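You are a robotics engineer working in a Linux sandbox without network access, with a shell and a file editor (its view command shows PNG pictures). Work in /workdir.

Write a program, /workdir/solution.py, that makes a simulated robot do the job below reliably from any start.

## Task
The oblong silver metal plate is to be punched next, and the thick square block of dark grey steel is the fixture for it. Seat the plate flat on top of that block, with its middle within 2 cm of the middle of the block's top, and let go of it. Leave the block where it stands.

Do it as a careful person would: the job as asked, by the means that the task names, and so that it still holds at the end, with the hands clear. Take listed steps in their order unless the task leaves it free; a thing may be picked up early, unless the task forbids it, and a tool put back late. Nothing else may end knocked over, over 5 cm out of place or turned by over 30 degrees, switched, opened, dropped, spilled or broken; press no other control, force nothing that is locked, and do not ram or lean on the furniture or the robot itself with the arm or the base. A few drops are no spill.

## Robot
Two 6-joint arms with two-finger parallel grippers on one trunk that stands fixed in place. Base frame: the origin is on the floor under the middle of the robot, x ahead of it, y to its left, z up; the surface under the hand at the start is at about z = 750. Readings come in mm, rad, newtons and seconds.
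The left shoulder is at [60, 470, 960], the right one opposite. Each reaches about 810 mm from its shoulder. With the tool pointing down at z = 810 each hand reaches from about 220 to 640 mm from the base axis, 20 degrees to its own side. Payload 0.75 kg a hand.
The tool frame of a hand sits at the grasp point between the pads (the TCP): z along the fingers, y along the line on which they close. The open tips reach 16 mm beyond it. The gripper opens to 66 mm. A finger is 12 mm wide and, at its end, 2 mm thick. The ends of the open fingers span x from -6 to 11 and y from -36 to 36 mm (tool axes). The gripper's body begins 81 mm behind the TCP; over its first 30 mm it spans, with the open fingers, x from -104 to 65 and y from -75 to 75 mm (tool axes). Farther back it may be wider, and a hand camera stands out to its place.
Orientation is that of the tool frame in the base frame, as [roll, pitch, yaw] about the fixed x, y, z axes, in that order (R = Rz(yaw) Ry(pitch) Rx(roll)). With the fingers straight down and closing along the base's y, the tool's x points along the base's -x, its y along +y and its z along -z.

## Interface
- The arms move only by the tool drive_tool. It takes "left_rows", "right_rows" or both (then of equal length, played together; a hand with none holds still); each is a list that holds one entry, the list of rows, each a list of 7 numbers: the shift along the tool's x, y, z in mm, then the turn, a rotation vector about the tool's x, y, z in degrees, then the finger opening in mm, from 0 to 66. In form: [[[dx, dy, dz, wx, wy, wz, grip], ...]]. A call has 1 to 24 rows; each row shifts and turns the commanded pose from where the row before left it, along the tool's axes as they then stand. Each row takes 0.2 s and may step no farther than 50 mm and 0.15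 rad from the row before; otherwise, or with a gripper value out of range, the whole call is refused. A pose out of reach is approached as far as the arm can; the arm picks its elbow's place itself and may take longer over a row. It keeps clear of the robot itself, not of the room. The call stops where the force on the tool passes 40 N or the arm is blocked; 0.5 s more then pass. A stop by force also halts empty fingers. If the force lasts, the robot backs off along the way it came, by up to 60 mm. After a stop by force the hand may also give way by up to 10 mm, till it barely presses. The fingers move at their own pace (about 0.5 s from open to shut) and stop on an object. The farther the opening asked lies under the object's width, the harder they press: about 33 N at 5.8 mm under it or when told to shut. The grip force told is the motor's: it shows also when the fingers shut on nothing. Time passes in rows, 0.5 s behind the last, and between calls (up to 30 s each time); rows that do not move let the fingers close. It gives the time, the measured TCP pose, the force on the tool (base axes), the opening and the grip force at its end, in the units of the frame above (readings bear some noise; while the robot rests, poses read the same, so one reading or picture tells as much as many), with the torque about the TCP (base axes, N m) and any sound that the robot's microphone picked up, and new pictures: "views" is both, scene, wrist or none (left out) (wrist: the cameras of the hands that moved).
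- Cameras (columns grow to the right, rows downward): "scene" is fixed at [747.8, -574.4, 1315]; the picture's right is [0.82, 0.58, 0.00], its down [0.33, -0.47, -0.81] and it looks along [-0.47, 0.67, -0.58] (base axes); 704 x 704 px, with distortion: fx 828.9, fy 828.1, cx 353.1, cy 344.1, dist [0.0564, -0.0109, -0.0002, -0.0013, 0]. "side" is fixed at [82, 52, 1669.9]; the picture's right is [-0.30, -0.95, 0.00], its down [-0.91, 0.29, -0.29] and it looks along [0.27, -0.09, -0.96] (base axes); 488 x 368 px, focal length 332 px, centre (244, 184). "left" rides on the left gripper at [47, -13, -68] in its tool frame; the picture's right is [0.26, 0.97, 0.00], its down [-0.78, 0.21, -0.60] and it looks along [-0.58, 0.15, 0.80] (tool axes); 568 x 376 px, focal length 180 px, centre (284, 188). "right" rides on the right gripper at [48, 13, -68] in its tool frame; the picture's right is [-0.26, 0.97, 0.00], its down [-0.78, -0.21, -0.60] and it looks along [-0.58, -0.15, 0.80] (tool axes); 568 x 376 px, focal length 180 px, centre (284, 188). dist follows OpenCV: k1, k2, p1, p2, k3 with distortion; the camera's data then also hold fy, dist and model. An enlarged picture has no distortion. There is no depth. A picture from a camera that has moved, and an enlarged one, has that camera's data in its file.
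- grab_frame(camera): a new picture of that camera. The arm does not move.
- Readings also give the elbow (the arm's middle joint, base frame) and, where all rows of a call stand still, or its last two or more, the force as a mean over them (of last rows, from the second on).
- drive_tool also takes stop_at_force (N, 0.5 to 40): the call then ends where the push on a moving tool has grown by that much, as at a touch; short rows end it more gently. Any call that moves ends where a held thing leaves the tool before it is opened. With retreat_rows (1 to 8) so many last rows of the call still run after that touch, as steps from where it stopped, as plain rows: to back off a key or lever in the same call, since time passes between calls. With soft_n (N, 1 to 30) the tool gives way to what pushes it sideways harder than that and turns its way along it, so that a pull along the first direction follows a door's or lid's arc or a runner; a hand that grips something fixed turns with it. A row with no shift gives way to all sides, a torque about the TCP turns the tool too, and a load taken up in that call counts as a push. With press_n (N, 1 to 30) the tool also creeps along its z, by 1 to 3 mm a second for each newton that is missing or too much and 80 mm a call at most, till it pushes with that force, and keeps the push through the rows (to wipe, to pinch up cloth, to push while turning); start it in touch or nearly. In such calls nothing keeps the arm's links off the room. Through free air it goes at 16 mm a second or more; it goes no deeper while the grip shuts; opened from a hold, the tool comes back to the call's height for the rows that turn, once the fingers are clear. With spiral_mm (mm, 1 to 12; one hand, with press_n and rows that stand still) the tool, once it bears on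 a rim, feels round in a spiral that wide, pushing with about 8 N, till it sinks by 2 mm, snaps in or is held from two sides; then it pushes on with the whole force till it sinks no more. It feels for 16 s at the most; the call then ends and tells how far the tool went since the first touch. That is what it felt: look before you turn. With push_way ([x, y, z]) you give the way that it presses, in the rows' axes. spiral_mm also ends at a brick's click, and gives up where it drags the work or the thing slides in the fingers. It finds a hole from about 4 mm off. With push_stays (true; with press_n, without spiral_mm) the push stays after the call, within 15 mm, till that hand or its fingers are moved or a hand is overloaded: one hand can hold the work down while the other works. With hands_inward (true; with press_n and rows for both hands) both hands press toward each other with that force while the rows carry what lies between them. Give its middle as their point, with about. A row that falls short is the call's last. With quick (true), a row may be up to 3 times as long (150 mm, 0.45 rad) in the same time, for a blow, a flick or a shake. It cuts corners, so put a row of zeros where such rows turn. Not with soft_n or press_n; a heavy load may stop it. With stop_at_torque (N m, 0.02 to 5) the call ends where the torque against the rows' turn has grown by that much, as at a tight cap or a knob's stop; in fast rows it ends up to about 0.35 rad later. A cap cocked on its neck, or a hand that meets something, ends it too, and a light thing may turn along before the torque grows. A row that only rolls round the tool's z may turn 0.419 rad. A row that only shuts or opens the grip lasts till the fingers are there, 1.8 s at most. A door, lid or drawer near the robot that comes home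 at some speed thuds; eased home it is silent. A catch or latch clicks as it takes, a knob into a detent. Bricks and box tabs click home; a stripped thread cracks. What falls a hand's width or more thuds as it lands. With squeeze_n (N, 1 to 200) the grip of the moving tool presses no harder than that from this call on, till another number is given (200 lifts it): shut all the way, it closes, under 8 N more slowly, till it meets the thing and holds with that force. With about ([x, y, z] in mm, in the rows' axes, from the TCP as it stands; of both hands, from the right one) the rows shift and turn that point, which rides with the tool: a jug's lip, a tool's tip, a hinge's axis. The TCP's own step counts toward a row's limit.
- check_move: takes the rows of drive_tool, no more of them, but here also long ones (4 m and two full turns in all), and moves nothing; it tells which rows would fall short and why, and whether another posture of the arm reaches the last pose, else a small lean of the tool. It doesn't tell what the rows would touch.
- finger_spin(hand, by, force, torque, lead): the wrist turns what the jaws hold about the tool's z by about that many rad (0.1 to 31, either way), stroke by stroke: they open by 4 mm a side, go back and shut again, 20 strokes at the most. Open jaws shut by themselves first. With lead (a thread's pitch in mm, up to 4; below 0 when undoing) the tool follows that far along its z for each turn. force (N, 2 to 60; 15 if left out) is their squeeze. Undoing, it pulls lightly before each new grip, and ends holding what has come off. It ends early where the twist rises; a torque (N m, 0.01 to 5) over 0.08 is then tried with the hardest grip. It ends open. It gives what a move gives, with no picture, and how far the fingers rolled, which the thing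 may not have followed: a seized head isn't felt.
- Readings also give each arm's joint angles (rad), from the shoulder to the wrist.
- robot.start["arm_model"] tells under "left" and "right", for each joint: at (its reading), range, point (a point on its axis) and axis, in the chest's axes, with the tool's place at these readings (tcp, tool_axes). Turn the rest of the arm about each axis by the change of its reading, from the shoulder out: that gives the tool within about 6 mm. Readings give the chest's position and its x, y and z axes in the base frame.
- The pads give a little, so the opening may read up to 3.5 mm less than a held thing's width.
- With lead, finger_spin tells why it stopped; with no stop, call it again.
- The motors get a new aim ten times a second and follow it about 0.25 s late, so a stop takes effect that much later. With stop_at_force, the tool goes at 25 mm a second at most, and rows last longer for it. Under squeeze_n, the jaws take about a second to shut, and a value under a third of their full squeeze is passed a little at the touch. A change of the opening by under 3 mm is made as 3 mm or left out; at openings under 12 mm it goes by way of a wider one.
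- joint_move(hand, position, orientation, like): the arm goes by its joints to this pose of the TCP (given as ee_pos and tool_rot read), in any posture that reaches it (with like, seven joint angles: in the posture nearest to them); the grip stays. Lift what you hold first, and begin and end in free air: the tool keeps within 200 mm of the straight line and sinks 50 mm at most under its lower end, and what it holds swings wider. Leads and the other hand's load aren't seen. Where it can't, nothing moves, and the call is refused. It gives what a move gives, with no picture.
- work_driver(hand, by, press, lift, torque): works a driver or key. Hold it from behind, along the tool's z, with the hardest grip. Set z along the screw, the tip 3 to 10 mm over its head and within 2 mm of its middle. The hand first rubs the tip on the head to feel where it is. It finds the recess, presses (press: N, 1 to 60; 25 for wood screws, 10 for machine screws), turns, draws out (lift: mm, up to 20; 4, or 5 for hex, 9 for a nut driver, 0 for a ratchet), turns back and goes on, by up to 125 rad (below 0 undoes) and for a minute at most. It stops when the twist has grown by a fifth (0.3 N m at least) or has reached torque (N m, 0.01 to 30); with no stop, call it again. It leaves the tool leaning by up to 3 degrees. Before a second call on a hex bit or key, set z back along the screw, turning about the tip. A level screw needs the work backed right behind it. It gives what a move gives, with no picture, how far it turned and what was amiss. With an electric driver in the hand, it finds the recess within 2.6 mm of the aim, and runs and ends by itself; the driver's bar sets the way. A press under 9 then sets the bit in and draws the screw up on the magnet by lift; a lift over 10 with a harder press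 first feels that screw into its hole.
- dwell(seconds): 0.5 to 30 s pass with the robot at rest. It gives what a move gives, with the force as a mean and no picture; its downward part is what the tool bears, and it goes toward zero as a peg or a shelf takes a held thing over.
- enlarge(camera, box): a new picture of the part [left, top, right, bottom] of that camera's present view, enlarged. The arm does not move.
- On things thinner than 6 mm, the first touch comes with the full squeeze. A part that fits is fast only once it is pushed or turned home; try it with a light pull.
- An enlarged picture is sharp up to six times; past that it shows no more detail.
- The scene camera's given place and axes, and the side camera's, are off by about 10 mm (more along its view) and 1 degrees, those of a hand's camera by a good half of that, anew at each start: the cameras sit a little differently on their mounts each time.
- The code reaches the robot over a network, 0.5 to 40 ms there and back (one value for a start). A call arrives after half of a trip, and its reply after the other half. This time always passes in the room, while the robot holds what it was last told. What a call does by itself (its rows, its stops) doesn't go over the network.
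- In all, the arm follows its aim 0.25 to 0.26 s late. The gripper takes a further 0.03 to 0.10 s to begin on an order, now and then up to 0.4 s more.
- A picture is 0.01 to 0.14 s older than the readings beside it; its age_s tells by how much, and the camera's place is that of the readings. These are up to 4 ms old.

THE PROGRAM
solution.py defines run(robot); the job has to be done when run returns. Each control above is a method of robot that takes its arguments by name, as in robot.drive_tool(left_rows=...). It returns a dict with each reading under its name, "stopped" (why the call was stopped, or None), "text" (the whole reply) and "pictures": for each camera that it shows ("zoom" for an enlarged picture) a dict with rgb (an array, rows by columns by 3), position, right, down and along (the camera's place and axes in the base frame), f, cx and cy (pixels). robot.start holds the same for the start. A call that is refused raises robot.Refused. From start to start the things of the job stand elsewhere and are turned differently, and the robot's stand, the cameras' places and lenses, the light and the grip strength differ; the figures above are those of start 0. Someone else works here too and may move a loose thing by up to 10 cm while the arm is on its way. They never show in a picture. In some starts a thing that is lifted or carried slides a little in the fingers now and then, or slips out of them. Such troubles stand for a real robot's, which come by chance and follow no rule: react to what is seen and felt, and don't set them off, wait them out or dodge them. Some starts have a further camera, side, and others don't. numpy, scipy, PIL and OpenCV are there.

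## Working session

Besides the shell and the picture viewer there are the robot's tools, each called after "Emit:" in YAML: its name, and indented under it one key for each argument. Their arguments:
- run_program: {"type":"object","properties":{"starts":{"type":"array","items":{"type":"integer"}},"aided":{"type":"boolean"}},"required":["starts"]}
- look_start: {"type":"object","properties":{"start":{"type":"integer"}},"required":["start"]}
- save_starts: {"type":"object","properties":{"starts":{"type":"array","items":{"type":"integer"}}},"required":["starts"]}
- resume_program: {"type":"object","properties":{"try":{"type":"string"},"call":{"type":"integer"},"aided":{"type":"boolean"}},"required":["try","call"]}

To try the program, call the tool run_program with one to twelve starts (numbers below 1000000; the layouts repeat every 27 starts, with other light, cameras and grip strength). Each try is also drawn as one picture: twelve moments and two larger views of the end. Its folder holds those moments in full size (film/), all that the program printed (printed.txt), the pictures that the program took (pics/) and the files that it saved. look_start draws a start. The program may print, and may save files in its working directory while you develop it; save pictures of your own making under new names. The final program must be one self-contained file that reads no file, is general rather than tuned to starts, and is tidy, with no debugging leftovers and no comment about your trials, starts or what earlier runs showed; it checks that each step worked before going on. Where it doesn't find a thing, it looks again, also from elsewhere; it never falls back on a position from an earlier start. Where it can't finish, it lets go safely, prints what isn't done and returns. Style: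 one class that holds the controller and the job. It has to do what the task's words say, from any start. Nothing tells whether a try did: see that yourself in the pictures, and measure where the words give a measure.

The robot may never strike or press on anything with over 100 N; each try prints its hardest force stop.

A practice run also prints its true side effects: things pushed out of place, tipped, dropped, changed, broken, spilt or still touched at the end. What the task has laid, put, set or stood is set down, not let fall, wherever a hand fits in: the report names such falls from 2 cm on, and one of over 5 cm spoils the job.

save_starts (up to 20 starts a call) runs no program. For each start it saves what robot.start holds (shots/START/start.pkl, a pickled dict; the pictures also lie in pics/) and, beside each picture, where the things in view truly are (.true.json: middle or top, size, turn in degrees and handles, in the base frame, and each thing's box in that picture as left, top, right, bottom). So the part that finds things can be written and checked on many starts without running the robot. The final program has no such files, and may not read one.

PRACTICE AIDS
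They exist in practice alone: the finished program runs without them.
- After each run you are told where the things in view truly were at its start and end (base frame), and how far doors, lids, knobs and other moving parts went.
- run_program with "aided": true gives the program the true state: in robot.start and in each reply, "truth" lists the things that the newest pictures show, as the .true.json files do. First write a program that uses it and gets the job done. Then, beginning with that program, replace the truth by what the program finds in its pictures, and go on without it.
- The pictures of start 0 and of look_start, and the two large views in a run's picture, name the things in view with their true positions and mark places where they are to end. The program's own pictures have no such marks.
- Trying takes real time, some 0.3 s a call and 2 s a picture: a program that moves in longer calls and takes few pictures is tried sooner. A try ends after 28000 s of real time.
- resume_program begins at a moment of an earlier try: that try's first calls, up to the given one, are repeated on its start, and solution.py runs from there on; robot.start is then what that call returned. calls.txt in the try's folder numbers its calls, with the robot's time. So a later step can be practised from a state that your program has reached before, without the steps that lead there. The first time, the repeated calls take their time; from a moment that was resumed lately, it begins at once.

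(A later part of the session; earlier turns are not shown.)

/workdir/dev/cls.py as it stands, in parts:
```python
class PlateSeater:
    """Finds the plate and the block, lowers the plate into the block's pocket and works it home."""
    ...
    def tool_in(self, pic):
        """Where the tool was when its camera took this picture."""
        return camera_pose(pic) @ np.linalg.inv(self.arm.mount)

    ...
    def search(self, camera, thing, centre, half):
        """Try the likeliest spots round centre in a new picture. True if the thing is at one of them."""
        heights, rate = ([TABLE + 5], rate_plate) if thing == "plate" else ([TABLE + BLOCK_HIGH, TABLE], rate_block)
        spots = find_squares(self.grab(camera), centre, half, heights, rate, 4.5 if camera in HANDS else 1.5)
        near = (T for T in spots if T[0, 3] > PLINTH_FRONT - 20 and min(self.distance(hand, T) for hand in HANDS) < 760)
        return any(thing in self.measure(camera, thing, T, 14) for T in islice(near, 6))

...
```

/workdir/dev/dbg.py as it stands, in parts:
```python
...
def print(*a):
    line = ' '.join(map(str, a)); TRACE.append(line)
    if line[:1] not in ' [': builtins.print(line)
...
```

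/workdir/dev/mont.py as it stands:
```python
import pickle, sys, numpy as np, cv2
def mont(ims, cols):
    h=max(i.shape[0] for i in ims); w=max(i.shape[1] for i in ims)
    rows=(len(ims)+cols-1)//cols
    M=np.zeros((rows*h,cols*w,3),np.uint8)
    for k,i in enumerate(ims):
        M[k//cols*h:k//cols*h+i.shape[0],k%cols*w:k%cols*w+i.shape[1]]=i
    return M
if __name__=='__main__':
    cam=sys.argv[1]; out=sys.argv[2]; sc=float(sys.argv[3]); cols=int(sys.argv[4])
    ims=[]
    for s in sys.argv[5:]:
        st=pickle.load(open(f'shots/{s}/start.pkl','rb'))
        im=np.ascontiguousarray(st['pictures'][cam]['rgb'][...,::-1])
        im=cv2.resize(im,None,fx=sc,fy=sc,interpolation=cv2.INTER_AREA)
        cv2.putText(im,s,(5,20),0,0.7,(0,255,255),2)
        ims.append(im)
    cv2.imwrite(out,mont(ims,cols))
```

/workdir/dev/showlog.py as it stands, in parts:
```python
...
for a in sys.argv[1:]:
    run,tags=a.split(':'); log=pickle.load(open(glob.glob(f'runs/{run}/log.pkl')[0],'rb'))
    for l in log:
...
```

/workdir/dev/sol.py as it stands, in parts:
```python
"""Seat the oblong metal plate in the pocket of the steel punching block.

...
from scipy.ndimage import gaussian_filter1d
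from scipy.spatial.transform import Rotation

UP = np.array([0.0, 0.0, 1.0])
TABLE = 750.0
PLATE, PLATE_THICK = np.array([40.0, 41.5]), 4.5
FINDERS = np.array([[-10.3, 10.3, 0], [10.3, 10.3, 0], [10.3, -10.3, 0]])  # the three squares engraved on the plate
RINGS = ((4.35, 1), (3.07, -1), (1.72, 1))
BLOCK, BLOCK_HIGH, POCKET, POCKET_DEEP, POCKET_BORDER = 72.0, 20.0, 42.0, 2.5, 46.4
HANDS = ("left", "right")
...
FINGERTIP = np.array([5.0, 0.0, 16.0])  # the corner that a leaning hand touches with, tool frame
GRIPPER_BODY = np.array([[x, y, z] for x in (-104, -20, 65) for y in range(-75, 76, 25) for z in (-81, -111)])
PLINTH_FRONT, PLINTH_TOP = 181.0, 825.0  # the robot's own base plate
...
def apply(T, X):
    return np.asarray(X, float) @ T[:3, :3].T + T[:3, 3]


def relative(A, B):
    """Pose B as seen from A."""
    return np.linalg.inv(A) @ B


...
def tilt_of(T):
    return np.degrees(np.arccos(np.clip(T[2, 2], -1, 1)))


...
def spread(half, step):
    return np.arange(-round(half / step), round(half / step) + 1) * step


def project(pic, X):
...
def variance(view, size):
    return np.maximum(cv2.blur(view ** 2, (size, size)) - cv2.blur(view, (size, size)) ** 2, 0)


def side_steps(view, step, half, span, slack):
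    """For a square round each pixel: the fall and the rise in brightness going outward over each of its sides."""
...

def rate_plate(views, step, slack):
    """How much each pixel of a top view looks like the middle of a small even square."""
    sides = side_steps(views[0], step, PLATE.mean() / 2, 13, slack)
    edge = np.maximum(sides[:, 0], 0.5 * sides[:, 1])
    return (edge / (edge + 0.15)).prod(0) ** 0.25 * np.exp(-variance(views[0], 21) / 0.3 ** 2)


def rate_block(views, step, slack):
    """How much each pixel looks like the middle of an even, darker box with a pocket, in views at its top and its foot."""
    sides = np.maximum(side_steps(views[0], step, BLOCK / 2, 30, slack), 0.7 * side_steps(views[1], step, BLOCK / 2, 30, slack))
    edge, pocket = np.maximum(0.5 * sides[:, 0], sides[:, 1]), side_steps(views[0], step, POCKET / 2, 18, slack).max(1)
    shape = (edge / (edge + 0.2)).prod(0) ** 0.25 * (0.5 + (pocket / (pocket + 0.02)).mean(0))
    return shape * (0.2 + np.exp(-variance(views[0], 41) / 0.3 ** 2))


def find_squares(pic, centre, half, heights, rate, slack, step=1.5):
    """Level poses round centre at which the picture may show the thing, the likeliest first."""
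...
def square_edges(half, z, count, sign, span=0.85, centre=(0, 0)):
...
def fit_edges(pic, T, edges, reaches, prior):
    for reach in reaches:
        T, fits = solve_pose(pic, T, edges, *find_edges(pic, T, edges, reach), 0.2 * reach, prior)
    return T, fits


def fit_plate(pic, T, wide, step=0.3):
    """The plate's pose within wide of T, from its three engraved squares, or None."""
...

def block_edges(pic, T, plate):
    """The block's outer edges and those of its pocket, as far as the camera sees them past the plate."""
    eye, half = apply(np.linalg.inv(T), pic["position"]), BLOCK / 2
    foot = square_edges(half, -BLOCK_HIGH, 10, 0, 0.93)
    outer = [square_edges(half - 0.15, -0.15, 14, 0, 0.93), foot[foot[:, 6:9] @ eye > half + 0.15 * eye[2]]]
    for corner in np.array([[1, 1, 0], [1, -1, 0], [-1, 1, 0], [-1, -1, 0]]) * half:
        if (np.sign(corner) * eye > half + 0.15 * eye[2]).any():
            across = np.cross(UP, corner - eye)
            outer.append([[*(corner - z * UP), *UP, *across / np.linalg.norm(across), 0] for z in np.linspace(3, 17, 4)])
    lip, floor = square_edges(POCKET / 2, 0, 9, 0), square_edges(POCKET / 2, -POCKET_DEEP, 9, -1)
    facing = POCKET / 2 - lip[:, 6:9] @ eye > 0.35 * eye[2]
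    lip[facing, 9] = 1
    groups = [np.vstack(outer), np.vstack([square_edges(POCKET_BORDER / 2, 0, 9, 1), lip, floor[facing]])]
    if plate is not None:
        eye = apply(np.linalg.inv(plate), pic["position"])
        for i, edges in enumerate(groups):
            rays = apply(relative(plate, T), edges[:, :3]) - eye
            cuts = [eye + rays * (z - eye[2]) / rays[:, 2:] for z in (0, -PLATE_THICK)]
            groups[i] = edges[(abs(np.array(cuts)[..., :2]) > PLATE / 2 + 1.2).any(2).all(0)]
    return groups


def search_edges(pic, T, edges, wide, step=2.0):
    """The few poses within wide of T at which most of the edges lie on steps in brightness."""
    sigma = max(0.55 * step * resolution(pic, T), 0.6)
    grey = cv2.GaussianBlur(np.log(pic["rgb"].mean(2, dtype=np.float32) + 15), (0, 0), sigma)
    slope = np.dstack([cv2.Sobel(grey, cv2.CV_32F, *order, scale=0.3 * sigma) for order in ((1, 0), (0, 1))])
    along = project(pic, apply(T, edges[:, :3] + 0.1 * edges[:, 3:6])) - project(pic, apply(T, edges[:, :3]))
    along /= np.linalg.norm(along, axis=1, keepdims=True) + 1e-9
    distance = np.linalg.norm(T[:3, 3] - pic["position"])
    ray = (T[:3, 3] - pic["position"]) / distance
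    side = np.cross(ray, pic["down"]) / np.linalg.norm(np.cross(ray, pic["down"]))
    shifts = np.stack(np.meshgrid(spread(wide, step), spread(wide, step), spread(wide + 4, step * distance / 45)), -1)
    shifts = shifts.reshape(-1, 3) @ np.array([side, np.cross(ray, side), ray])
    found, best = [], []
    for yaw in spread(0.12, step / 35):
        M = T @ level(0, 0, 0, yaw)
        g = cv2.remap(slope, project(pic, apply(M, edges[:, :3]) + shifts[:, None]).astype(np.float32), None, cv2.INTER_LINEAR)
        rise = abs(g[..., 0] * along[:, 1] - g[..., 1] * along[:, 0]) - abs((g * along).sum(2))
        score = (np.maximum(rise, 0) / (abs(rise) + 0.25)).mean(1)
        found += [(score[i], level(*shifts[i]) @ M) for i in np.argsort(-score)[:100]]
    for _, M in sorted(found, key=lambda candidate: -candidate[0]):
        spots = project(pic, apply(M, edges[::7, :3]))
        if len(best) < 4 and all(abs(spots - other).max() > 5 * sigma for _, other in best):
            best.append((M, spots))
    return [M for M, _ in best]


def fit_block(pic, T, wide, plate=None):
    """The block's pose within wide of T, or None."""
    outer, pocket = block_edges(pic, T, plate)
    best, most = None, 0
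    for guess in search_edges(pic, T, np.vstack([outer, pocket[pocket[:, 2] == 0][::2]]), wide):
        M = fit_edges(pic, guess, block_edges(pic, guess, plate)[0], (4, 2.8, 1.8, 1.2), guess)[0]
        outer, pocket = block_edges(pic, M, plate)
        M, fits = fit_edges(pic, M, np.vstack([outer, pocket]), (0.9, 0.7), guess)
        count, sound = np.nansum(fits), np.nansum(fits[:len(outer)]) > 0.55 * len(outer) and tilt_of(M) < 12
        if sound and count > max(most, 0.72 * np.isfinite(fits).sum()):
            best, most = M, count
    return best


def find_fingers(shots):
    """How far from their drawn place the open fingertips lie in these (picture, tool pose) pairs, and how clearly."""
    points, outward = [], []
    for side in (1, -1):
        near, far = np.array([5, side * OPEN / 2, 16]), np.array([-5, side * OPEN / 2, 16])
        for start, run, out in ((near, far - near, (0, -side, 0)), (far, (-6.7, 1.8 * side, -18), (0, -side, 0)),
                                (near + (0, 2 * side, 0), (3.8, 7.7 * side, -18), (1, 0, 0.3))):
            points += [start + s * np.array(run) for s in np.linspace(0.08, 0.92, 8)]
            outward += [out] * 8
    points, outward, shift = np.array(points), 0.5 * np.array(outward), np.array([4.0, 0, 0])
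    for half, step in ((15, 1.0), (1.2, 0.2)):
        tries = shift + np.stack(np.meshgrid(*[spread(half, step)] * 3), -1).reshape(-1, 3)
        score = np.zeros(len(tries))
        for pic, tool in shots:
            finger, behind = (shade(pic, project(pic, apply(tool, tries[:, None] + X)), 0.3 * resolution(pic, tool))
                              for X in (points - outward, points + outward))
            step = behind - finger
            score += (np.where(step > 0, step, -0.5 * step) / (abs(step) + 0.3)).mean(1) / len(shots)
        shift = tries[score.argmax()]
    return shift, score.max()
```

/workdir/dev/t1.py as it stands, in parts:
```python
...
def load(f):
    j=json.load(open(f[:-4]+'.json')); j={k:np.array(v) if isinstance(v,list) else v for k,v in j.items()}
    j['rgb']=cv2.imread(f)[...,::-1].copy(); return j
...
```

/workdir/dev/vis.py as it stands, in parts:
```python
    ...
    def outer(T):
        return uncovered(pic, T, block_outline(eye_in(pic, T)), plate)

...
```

View /workdir/dev/m1.png

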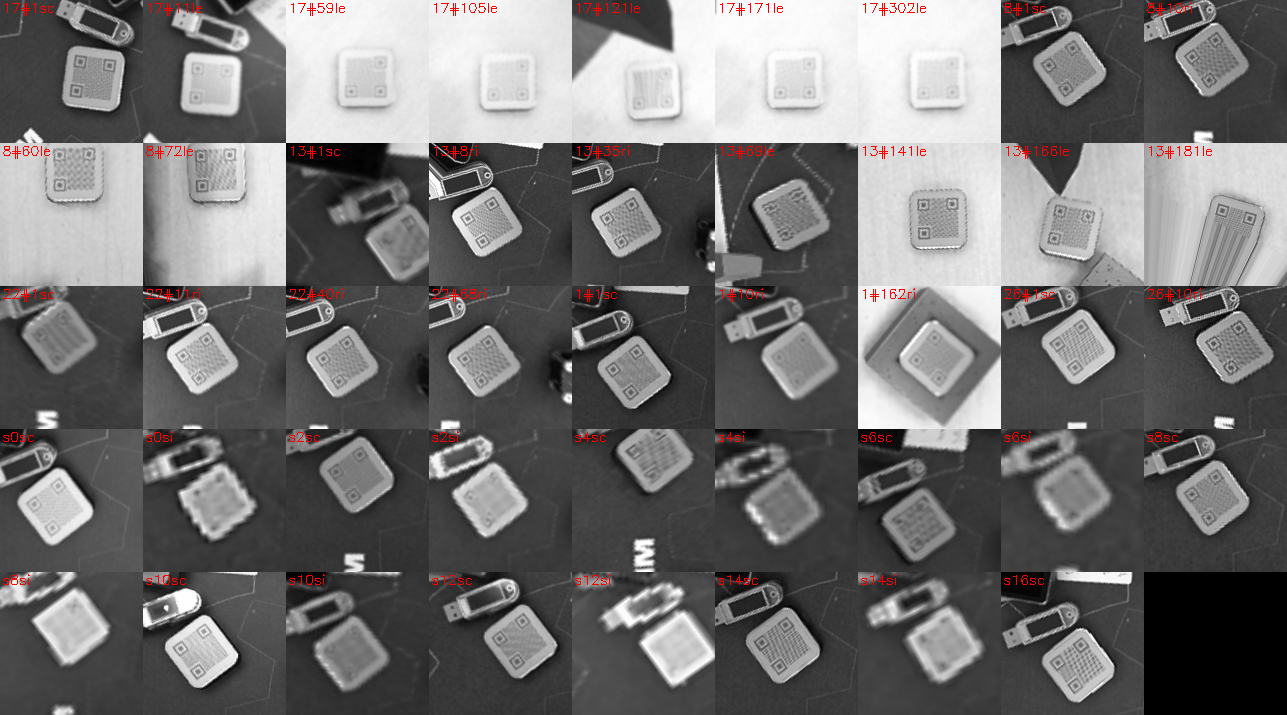

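```bash
cd /workdir; cat > dev/t21.py <<'E'
import pickle,json,glob,time,sys
exec(open('dev/sol.py').read()+open('dev/cls.py').read())
cases=pickle.load(open('dev/platecases.pkl','rb'))
def outline(views, step, slack, k=0.15):
    sides = side_steps(views[0], step, PLATE.mean() / 2, 13, slack)
    edge = np.maximum(sides[:, 0], 0.5 * sides[:, 1])
    return (edge / (edge + k)).prod(0) ** 0.25
def even(v): return np.exp(-variance(v, 21) / 0.3 ** 2)
def field(views, step, slack, k=0.03):
    sides = side_steps(views[0], step, 14.65, 13, 1.5)[:, 1]
    return (sides / (sides + k)).prod(0) ** 0.25
def vA(v,s,sl): return outline(v,s,sl)*even(v[0])
def vB(v,s,sl): return outline(v,s,sl,0.03)*field(v,s,sl)*np.exp(-variance(v[0], 21) / 0.2 ** 2)
def vC(v,s,sl): return outline(v,s,sl,0.05)*(0.3+field(v,s,sl,0.02))*np.exp(-variance(v[0], 21) / 0.2 ** 2)
def ncc(v,s):
    d = np.maximum.outer(abs(spread(17, s)), abs(spread(17, s)))
    t = np.clip((d-14.65)/s+.5,0,1).astype(np.float32)
    m = cv2.matchTemplate(v, t, cv2.TM_CCOEFF_NORMED)
    return np.pad(np.maximum(m,0), len(d)//2)
def vD(v,s,sl): return outline(v,s,sl,0.03)*(0.3+ncc(v[0],s))*np.exp(-variance(v[0], 21) / 0.2 ** 2)
V=[vA,vB,vC,vD]
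from multiprocessing import Pool
def one(case):
    name,cam,pic,c=case
    out=[]
    for rate in V:
        if cam in HANDS: spots=find_squares(pic,c[:2]+(20,-20),180,[TABLE+5],rate,4.5)
        else: spots=find_squares(pic,(450,0),620,[TABLE+5],rate,1.5)
        near=list(islice((T for T in spots if T[0, 3] > PLINTH_FRONT - 20 and min(np.hypot(T[0,3]-60,T[1,3]-y) for y in (470,-470)) < 760),12))
        d=[np.linalg.norm(T[:2,3]-c[:2]) for T in near]+[999]; k=int(np.argmin(d))
        out.append(k if d[k]<40 else 99)
    return out
cv2.setNumThreads(1)
res=Pool(2).map(one,cases)
for case,r in zip(cases,res):
    if any(r): print(case[0],case[1],r)
E
time python3 dev/t21.py
```

```text
17#59 left [5, 0, 0, 0]
17#171 left [4, 0, 0, 0]
17#302 left [4, 0, 0, 0]
8#10 right [1, 0, 0, 0]
8#60 left [1, 0, 0, 11]
8#72 left [10, 8, 9, 11]
13#1 scene [1, 0, 0, 0]
13#35 right [1, 0, 0, 0]
13#141 left [1, 0, 0, 0]
13#166 left [1, 0, 0, 0]
13#181 left [99, 5, 6, 2]
22#1 scene [1, 0, 0, 0]
22#11 right [1, 0, 0, 0]
22#40 right [1, 0, 0, 0]
22#68 right [1, 0, 0, 0]
1#10 right [1, 0, 0, 0]
26#10 right [1, 0, 0, 0]
s4 side [1, 0, 0, 0]
s6 scene [1, 0, 0, 0]
s6 side [1, 0, 0, 0]
s22 scene [1, 0, 0, 0]
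s30 side [1, 0, 0, 0]
s34 scene [1, 2, 2, 0]
real	2m14.979s
user	3m37.086s
sys	0m41.784s
```

```bash
cd /workdir; cp dev/sol.py dev/sol_v011.py; cp dev/cls.py dev/cls_v011.py
python3 - <<'E'
import re
s=open('dev/sol.py').read()
s=s.replace('''from scipy.spatial.transform import Rotation
''','''from scipy.spatial import Delaunay
from scipy.spatial.transform import Rotation
''')
s=s.replace('''PLATE, PLATE_THICK = np.array([40.0, 41.5]), 4.5
''','''PLATE, PLATE_THICK, ENGRAVED = np.array([40.0, 41.5]), 4.5, 29.3
''')
a=s.index('def rate_plate'); b=s.index('def rate_block')
s=s[:a]+'''def rate_plate(views, step, slack):
    """How much each pixel of a top view looks like the middle of a small even square with a darker field on it."""
    sides = side_steps(views[0], step, PLATE.mean() / 2, 13, slack)
    edges = np.vstack([np.maximum(sides[:, 0], 0.5 * sides[:, 1]), side_steps(views[0], step, ENGRAVED / 2, 13, 1.5)[:, 1]])
    return (edges / (edges + 0.03)).prod(0) ** 0.25 * np.exp(-variance(views[0], 21) / 0.2 ** 2)


'''+s[b:]
a=s.index('def block_edges'); b=s.index('def search_edges')
s=s[:a]+'''def block_edges(pic, T, screens):
    """The block's outer edges and those of its pocket, as far as the camera sees them past these convex bodies."""
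    eye, half = apply(np.linalg.inv(T), pic["position"]), BLOCK / 2
    foot = square_edges(half, -BLOCK_HIGH, 10, 0, 0.93)
    outer = [square_edges(half - 0.15, -0.15, 14, 0, 0.93), foot[foot[:, 6:9] @ eye > half + 0.15 * eye[2]]]
    for corner in np.array([[1, 1, 0], [1, -1, 0], [-1, 1, 0], [-1, -1, 0]]) * half:
        if (np.sign(corner) * eye > half + 0.15 * eye[2]).any():
            across = np.cross(UP, corner - eye)
            outer.append([[*(corner - z * UP), *UP, *across / np.linalg.norm(across), 0] for z in np.linspace(3, 17, 4)])
    lip, floor = square_edges(POCKET / 2, 0, 9, 0), square_edges(POCKET / 2, -POCKET_DEEP, 9, -1)
    facing = POCKET / 2 - lip[:, 6:9] @ eye > 0.35 * eye[2]
    lip[facing, 9] = 1
    groups = [np.vstack(outer), np.vstack([square_edges(POCKET_BORDER / 2, 0, 9, 1), lip, floor[facing]])]
    for corners in screens:
        outline = Delaunay(project(pic, corners))
        groups = [edges[outline.find_simplex(project(pic, apply(T, edges[:, :3]))) < 0] for edges in groups]
    return groups


'''+s[b:]
a=s.index('def fit_block'); b=s.index('def find_fingers')
s=s[:a]+'''def fit_block(pic, T, wide, deep, screens):
    """The block's pose within wide of T and within deep of its height, or None."""
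    outer, pocket = block_edges(pic, T, screens)
    best, most = None, 0
    for guess in search_edges(pic, T, np.vstack([outer, pocket[pocket[:, 2] == 0][::2]]), wide, deep):
        M = fit_edges(pic, guess, block_edges(pic, guess, screens)[0], (4, 2.8, 1.8, 1.2), guess)[0]
        outer, pocket = block_edges(pic, M, screens)
        M, fits = fit_edges(pic, M, np.vstack([outer, pocket]), (0.9, 0.7), guess)
        count, level_enough = np.nansum(fits), tilt_of(M) < 12 and abs(M[2, 3] - T[2, 3]) < deep + 2
        if level_enough and np.nansum(fits[:len(outer)]) > 0.55 * len(outer) and count > max(most, 0.72 * np.isfinite(fits).sum()):
            best, most = M, count
    return best


'''+s[b:]
s=s.replace('def search_edges(pic, T, edges, wide, step=2.0):','def search_edges(pic, T, edges, wide, deep, step=2.0):')
s=s.replace('''    shifts = shifts.reshape(-1, 3) @ np.array([side, np.cross(ray, side), ray])
''','''    shifts = shifts.reshape(-1, 3) @ np.array([side, np.cross(ray, side), ray])
    shifts = shifts[abs(shifts[:, 2]) <= deep]
''')
s=s.replace('''GRIPPER_BODY =''','''PLATE_BODY = np.array([[x, y, z] for x in (-21.2, 21.2) for y in (-22, 22) for z in (0, -PLATE_THICK)])
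FINGER_BODY = np.array([[x, y, z] for xs, ys, z in (((-7, 7), (-1.5, 3.5), 17), ((-24, 17), (-1.5, 24), -29)) for x in xs for y in ys])
GRIPPER_BODY =''')
open('dev/sol.py','w').write(s)
E
cat > dev/t22.py <<'E'
import pickle,json,glob,time,sys,re
exec(open('dev/sol.py').read()+open('dev/cls.py').read())
from mont import mont
np.set_printoptions(precision=1, suppress=True, linewidth=200)
class R: pass
def cases():
  for run in sys.argv[1].split(','):
    s=int(run.split('start')[1]); r=R(); r.start=pickle.load(open(f'shots/{s}/start.pkl','rb')); c=PlateSeater(r)
    tr=open(f'runs/{run}/trace.txt').read().split('\n')
    log={l['tag']:l for l in pickle.load(open(f'runs/{run}/log.pkl','rb')) if not l.get('grab')}
    shift={h:find_fingers(c.arms[h].shots)[0] for h in HANDS}
    for line in tr:
        m=re.match(r'  see#(\d+) (left|right) block',line)
        if m and (' tip ' in line or ' rel ' in line):
            l=log[m[1]]; c.arm=c.arms[m[2]]
            if np.linalg.norm(l['guess'][:2,3]-l['truth']['steel punching block']['centre'][:2])>35: continue
            yield run,m[1],l,c.tool_in(l['pic']),shift[m[2]],39.4 if ' tip ' in line else 66,line
def one(case):
    run,tag,l,tool,shift,w,line=case
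    pic=l['pic']; wide=l['radius']-52
    plate=fit_plate(pic,l['known']['plate'],wide+8)
    screens=[apply(tool,shift+(FINGER_BODY+(0,w/2,0))*(1,side,1)) for side in (1,-1)]
    if plate is not None: screens.append(apply(plate,PLATE_BODY))
    g=l['guess'].copy()
    if abs(g[2,3]-768)>10: return None
    B=fit_block(pic,g,wide,7,screens)
    im=np.ascontiguousarray(pic['rgb'][...,::-1])
    for S in screens: cv2.polylines(im,[cv2.convexHull(project(pic,S).astype(np.int32))],True,(0,0,255),1)
    if B is not None:
        for E in block_edges(pic,B,screens):
            for u in project(pic,apply(B,E[:,:3])): cv2.circle(im,tuple(u.astype(int)),2,(0,255,0),-1)
    im=cv2.resize(im,None,fx=.7,fy=.7,interpolation=cv2.INTER_AREA); cv2.putText(im,run[9:]+' '+tag,(5,16),0,0.6,(0,255,255),2)
    old=re.search(r' B (\[.*?\] \[.*?\]) rel',line)
    return run[9:],tag,(None if B is None else (B[:3,3],np.degrees(Rotation.from_matrix(B[:3,:3]).as_euler('ZYX')))),old and old[1],im
from multiprocessing import Pool
cv2.setNumThreads(1)
res=[r for r in Pool(2).map(one,list(cases())) if r]
for r in res: print(r[0],r[1],*(r[2] or ['NONE']),'| old',r[3])
show=sys.argv[2].split(',')
cv2.imwrite('dev/m1.png',mont([r[4] for r in res if r[0]+':'+r[1] in show],3))
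E
time python3 dev/t22.py 011_start17,011_start13,011_start22,011_start26 17:31,17:84,17:145,17:328,17:350,17:371,13:117,17:194,17:251
```

```text
17 31 [255.6 153.6 767.2] [-60.7  -0.3   2.2] | old [267.3 155.  745.8] [-62.1   1.6  -2.5]
17 82 [255.  153.5 766.6] [-60.7  -0.3   2. ] | old [255.  153.4 766.5] [-60.7  -0.2   2.5]
17 84 [255.2 153.  767.3] [-60.8  -0.1   2. ] | old None
17 139 [255.5 153.5 766.8] [-60.7  -0.2   2.3] | old [255.3 153.2 765.7] [-60.4  -0.2   4. ]
17 141 [255.3 152.9 767.1] [-60.6  -0.8   1.8] | old [255.3 152.9 767.2] [-60.5  -0.8   1.8]
17 145 [255.5 152.1 767. ] [-61.1  -0.7   1.3] | old None
17 194 [255.4 153.5 767.2] [-60.8  -0.2   1.8] | old [273.6 146.3 746.4] [-64.2  -8.   -3.3]
17 244 [255.5 153.5 767.1] [-60.7  -0.3   2.1] | old [255.5 153.5 767.2] [-60.8  -0.4   1.8]
17 246 [255.2 153.  767.1] [-60.8  -0.2   1.6] | old [255.2 153.  767.1] [-60.8  -0.3   1.5]
17 251 [259.6 154.2 762.6] [-61.4  -6.    0.5] | old None
17 328 [255.7 153.5 766.5] [-60.6  -0.5   4.2] | old None
17 335 [255.8 153.6 766.4] [29.4 -3.6 -0.1] | old [255.9 153.6 766.5] [29.4 -3.2 -0.1]
17 337 [259.3 140.9 759.8] [-151.6    1.9   -8.8] | old [257.  146.9 767. ] [-150.8    0.3   -0.3]
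17 339 [256.8 147.6 767.4] [-151.     1.3   -0.5] | old [256.8 147.7 767.4] [-151.     1.4   -0.6]
17 347 [256.6 147.6 767.5] [-150.5    1.4    0. ] | old [256.5 147.5 767.4] [-150.3    1.3    0.5]
17 350 [256.6 147.2 767.2] [-150.4    1.4    0.2] | old [256.7 147.3 767.3] [-150.7    1.5   -0.3]
17 366 [256.7 146.9 767.9] [-150.9    1.5   -0.6] | old [256.6 146.9 767.8] [-150.7    1.5   -0.3]
17 371 [255.2 155.7 766.9] [-59.5  -0.5   1.8] | old [255.2 155.7 766.9] [-59.5  -0.5   1.8]
13 91 [340.6 143.1 764.7] [-141.1   -0.     1.7] | old [340.6 143.1 764.6] [-141.     0.1    1.7]
13 93 [340.7 142.  765.1] [-140.8   -0.     2.1] | old [340.7 142.  765.1] [-140.9    0.     2.1]
13 99 [340.3 141.9 765.1] [-140.9    0.     2.1] | old [340.3 141.9 765.1] [-140.9    0.1    2.1]
13 100 [340.4 141.9 765.1] [-140.8    0.     2.1] | old [340.4 141.9 765.1] [-140.8    0.     2.1]
13 117 [340.2 141.9 765.1] [-140.7    0.2    2.3] | old None
22 96 [347.9 -21.6 767.6] [88.8 -0.3 -0.8] | old [347.8 -21.5 767.4] [89.   0.5 -0.8]
22 98 [348.  -20.6 767.7] [89.3  0.7 -0.3] | old [348.  -20.6 767.7] [89.3  0.8 -0.3]
22 105 [348.  -20.6 768.1] [89.2  0.  -0.5] | old [348.  -20.7 768.2] [89.1 -0.2 -0.5]
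22 107 [348.  -20.7 767.9] [89.3  0.8 -0.2] | old [348.  -20.8 768.1] [89.3  0.1 -0.3]
22 124 [348.8 -17.  767.9] [88.9  0.8 -0.2] | old [348.8 -17.  767.9] [88.9  0.8 -0.2]
22 129 [359.5 -22.7 768.3] [87.7  2.1 -2.3] | old [359.5 -22.7 768.3] [87.7  2.1 -2.3]
22 154 [361.5 -19.2 768. ] [87.7  2.  -2.3] | old [361.5 -19.2 768. ] [87.7  2.  -2.3]
26 32 [313.3 125.8 768.4] [72.5 -3.5 -3.5] | old [313.3 125.8 768.3] [72.5 -3.5 -3.5]
26 34 [312.5 125.4 768.5] [72.5 -3.5 -3.4] | old [312.5 125.4 768.6] [72.5 -3.5 -3.4]
26 37 [312.4 125.7 768.4] [72.6 -2.9 -3.2] | old [312.3 125.6 768.5] [72.7 -2.9 -3.2]
26 39 [312.6 125.6 768.2] [72.2 -2.7 -3.4] | old [312.6 125.7 768.2] [72.3 -2.6 -3.4]
26 49 [312.5 125.4 767.9] [72.4 -2.5 -3.2] | old [312.5 125.4 767.9] [72.4 -2.6 -3.3]
26 54 [313.3 127.3 768.5] [72.4 -3.  -3.2] | old [313.3 127.3 768.5] [72.4 -3.  -3.2]
26 78 [313.3 127.2 768.3] [72.4 -3.1 -3.3] | old [313.3 127.2 768.3] [72.4 -3.1 -3.3]
real	0m20.538s
user	0m36.850s
sys	0m0.911s
```

View /workdir/dev/m1.png

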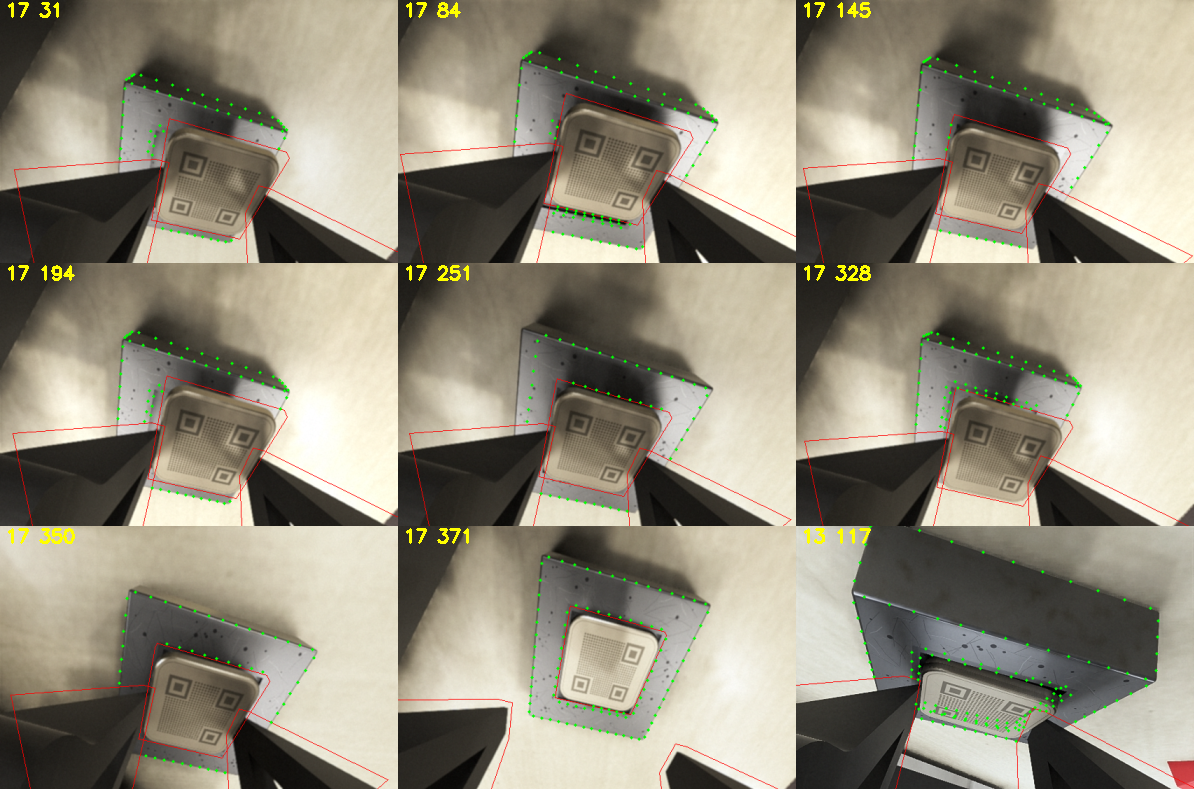

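```bash
cd /workdir; cat > dev/t23.py <<'E'
import sys
sys.argv=['x','011_start17','']
src=open('dev/t22.py').read()
exec(src[:src.index('from multiprocessing')])
for run,tag,l,tool,shift,w,line in cases():
    if tag not in ('251','337','145','31','139'): continue
    pic=l['pic']; wide=l['radius']-52
    plate=fit_plate(pic,l['known']['plate'],wide+8)
    screens=[apply(tool,shift+(FINGER_BODY+(0,w/2,0))*(1,side,1)) for side in (1,-1)]+[apply(plate,PLATE_BODY)]
    T=l['guess']; outer,pocket=block_edges(pic,T,screens)
    print(tag,'guess',T[:3,3],np.degrees(Rotation.from_matrix(T[:3,:3]).as_euler('ZYX')))
    for guess in [T]+search_edges(pic, T, np.vstack([outer, pocket[pocket[:, 2] == 0][::2]]), wide, 7):
        M = fit_edges(pic, guess, block_edges(pic, guess, screens)[0], (4, 2.8, 1.8, 1.2), guess)[0]
        outer, pocket = block_edges(pic, M, screens)
        M, fits = fit_edges(pic, M, np.vstack([outer, pocket]), (0.9, 0.7), guess)
        print('  ',guess[:3,3],'->',M[:3,3],np.degrees(Rotation.from_matrix(M[:3,:3]).as_euler('ZYX')),'outer',np.nansum(fits[:len(outer)]),len(outer),'all',np.nansum(fits),np.isfinite(fits).sum())
E
python3 dev/t23.py
```

```text
31 guess [258.4 157.5 766.5] [-60.1  -0.5   2. ]
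   [258.4 157.5 766.5] -> [255.6 153.6 767.2] [-60.7  -0.3   2.2] outer 48.0 51 all 50.0 59
   [255.6 154.7 766.4] -> [255.6 153.6 767.2] [-60.7  -0.3   2.2] outer 48.0 51 all 50.0 59
   [257.5 150.2 762.5] -> [254.7 150.2 758.5] [-60.8 -11.2   1.4] outer 27.0 33 all 30.0 44
   [254.9 150.  761.5] -> [255.6 153.6 767.2] [-60.7  -0.3   2.2] outer 48.0 51 all 50.0 59
   [250.8 153.6 771. ] -> [249.9 150.8 767.7] [-60.5  -0.3   1.2] outer 36.0 50 all 39.0 62
139 guess [259.5 155.9 766.9] [-60.2  -0.7   1.9]
   [259.5 155.9 766.9] -> [255.5 153.5 766.8] [-60.7  -0.2   2.3] outer 49.0 52 all 53.0 61
   [256.8 153.  766.7] -> [255.5 153.5 766.8] [-60.7  -0.2   2.3] outer 49.0 52 all 53.0 61
   [256.4 153.8 760.1] -> [255.5 153.5 766.8] [-60.7  -0.2   2.3] outer 49.0 52 all 53.0 61
   [254.2 152.8 765.6] -> [255.5 153.5 766.8] [-60.7  -0.2   2.3] outer 49.0 52 all 53.0 61
   [260.2 152.8 762.2] -> [259.6 153.5 759.7] [-61.4  -9.3   0.6] outer 28.0 34 all 28.0 38
145 guess [255.3 152.9 767.2] [-60.5  -0.8   1.8]
   [255.3 152.9 767.2] -> [255.6 152.3 767.1] [-60.8  -0.9   1.3] outer 41.0 55 all 43.0 58
   [256.5 151.7 768.2] -> [255.5 152.1 767. ] [-61.1  -0.7   1.3] outer 35.0 37 all 37.0 40
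   [262.5 154.7 764.7] -> [261.2 153.8 761.4] [-61.5  -8.4   0.6] outer 31.0 38 all 32.0 47
   [251.3 148.5 766.8] -> [251.4 148.1 760. ] [-61.4 -10.2   0.6] outer 24.0 36 all 29.0 54
   [254.6 148.5 763. ] -> [254.6 149.8 760.3] [-61.4  -9.8   0.8] outer 28.0 37 all 35.0 52
251 guess [255.2 153.  767.1] [-60.8  -0.3   1.5]
   [255.2 153.  767.1] -> [255.4 153.  766.7] [-61.   -0.7   1.3] outer 35.0 37 all 38.0 41
   [257.  151.5 763.2] -> [255.  151.5 761.4] [-61.4  -7.7   0.7] outer 24.0 38 all 31.0 54
   [263.7 156.1 764.6] -> [264.2 156.5 760.9] [-61.5  -8.8   0.5] outer 30.0 39 all 33.0 53
   [252.4 150.1 767. ] -> [254.6 151.1 760.9] [-61.3  -8.4   0.7] outer 26.0 38 all 32.0 55
   [259.1 154.7 768.3] -> [259.6 154.2 762.6] [-61.4  -6.    0.5] outer 32.0 38 all 39.0 47
337 guess [255.9 153.6 766.5] [-150.6    3.2    0.1]
   [255.9 153.6 766.5] -> [255.  150.9 765.6] [-152.3    4.3   -7.4] outer 30.0 42 all 36.0 51
   [256.2 148.2 768.3] -> [257.1 146.9 767.8] [-151.1    0.2   -1.8] outer 27.0 29 all 30.0 36
   [254.8 152.8 773.3] -> [256.1 150.4 771.1] [-150.8    4.3    0.2] outer 30.0 47 all 30.0 47
   [251.9 149.2 763. ] -> [254.6 147.9 753.5] [-151.4    1.2   -3.4] outer 21.0 24 all 26.0 33
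   [259.1 142.3 763.5] -> [259.3 140.9 759.8] [-151.6    1.9   -8.8] outer 37.0 42 all 39.0 51
```

```bash
cd /workdir; python3 - <<'E'
s=open('dev/sol.py').read()
a=s.index('def fit_block'); b=s.index('def find_fingers')
s=s[:a]+'''def fit_block(pic, T, wide, deep, screens):
    """The block's pose within wide of T and within deep of its height, or None."""
    outer, pocket = block_edges(pic, T, screens)
    best, most = None, -np.inf
    for guess in [T, *search_edges(pic, T, np.vstack([outer, pocket[pocket[:, 2] == 0][::2]]), wide, deep)]:
        M = fit_edges(pic, guess, block_edges(pic, guess, screens)[0], (4, 2.8, 1.8, 1.2), guess)[0]
        outer, pocket = block_edges(pic, M, screens)
        M, fits = fit_edges(pic, M, np.vstack([outer, pocket]), (0.9, 0.7), guess)
        sound = np.nansum(fits[:len(outer)]) > 0.55 * len(outer) and np.nansum(fits) > 0.72 * np.isfinite(fits).sum()
        score = (fits == 1).sum() - 1.5 * (fits == 0).sum() - 2 * tilt_of(relative(T, M))
        if sound and score > most and tilt_of(M) < 12 and abs(M[2, 3] - T[2, 3]) < deep + 2:
            best, most = M, score
    return best


'''+s[b:]
open('dev/sol.py','w').write(s)
E
python3 dev/t22.py 011_start17 17:31 | cut -c1-120 | tail -12; cat dev/t12.py
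```

```text
17 194 [255.4 153.5 767.2] [-60.8  -0.2   1.8] | old [273.6 146.3 746.4] [-64.2  -8.   -3.3]
17 244 [255.5 153.5 767.1] [-60.7  -0.3   2.1] | old [255.5 153.5 767.2] [-60.8  -0.4   1.8]
17 246 [255.2 153.  767.1] [-60.8  -0.2   1.6] | old [255.2 153.  767.1] [-60.8  -0.3   1.5]
17 251 [255.4 153.  766.7] [-61.   -0.7   1.3] | old None
17 328 [255.7 153.5 766.5] [-60.6  -0.5   4.2] | old None
17 335 [255.8 153.6 766.4] [29.4 -3.6 -0.1] | old [255.9 153.6 766.5] [29.4 -3.2 -0.1]
17 337 [257.1 146.9 767.8] [-151.1    0.2   -1.8] | old [257.  146.9 767. ] [-150.8    0.3   -0.3]
17 339 [256.8 147.6 767.4] [-151.     1.3   -0.5] | old [256.8 147.7 767.4] [-151.     1.4   -0.6]
17 347 [256.6 147.6 767.5] [-150.5    1.4    0. ] | old [256.5 147.5 767.4] [-150.3    1.3    0.5]
17 350 [256.6 147.2 767.2] [-150.4    1.4    0.2] | old [256.7 147.3 767.3] [-150.7    1.5   -0.3]
17 366 [256.7 146.9 767.9] [-150.9    1.5   -0.6] | old [256.6 146.9 767.8] [-150.7    1.5   -0.3]
17 371 [255.2 155.7 766.9] [-59.5  -0.5   1.8] | old [255.2 155.7 766.9] [-59.5  -0.5   1.8]
import pickle,json,glob,time,sys
exec(open('dev/sol.py').read()+open('dev/cls.py').read())
np.set_printoptions(precision=2, suppress=True, linewidth=200)
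class R: pass
for s in range(27):
    r=R(); r.start=pickle.load(open(f'shots/{s}/start.pkl','rb'))
    th={t['name']:t for t in json.load(open(f'shots/{s}/pics/000_scene.true.json'))['things']}
    p=th['oblong blank backup plate']; b=th['steel punching block']
    P=level(*p['centre'][:2],749,np.radians(p['yaw'])); B=level(*b['centre'][:2],765,np.radians(b['yaw']))
    c=PlateSeater(r); c.arm=c.arms[min(HANDS,key=lambda h:(max(c.distance(h,P),690),max(c.distance(h,P),c.distance(h,B))))]
    grips,seats=c.stances(P),c.stances(B,dip=DIP)
    costs={(lean,k):cost+3*(k%2==0)+min(1.9,*(seats[lean,j] for j in range(4))) for (lean,k),cost in grips.items()}
    lean,k=min(costs,key=costs.get); j=min(range(4),key=lambda j:seats[lean,j])
    def clear(T):
        b=apply(T,GRIPPER_BODY); return np.maximum(b[:,0]-181,b[:,2]-825).min().round()
    line=f"{s} {c.arm.name[0]} {round(np.degrees(lean))} {k} {grips[lean,k]:.2f} {seats[lean,j]:.2f} {c.posture(c.reach(P@quarter(k),lean))} {c.posture(c.reach(B@quarter(j),lean-DIP))} clr {clear(c.reach(B@quarter(j),lean-DIP))}"
    for h in HANDS:
        c.arm=c.arms[h]; st=c.stances(B); l,k=min(st,key=st.get); line+=f' | {h[0]} {round(np.degrees(l))} {st[l,k]:.2f} clr {clear(c.reach(B@quarter(k),l))}'
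    print(line)
```

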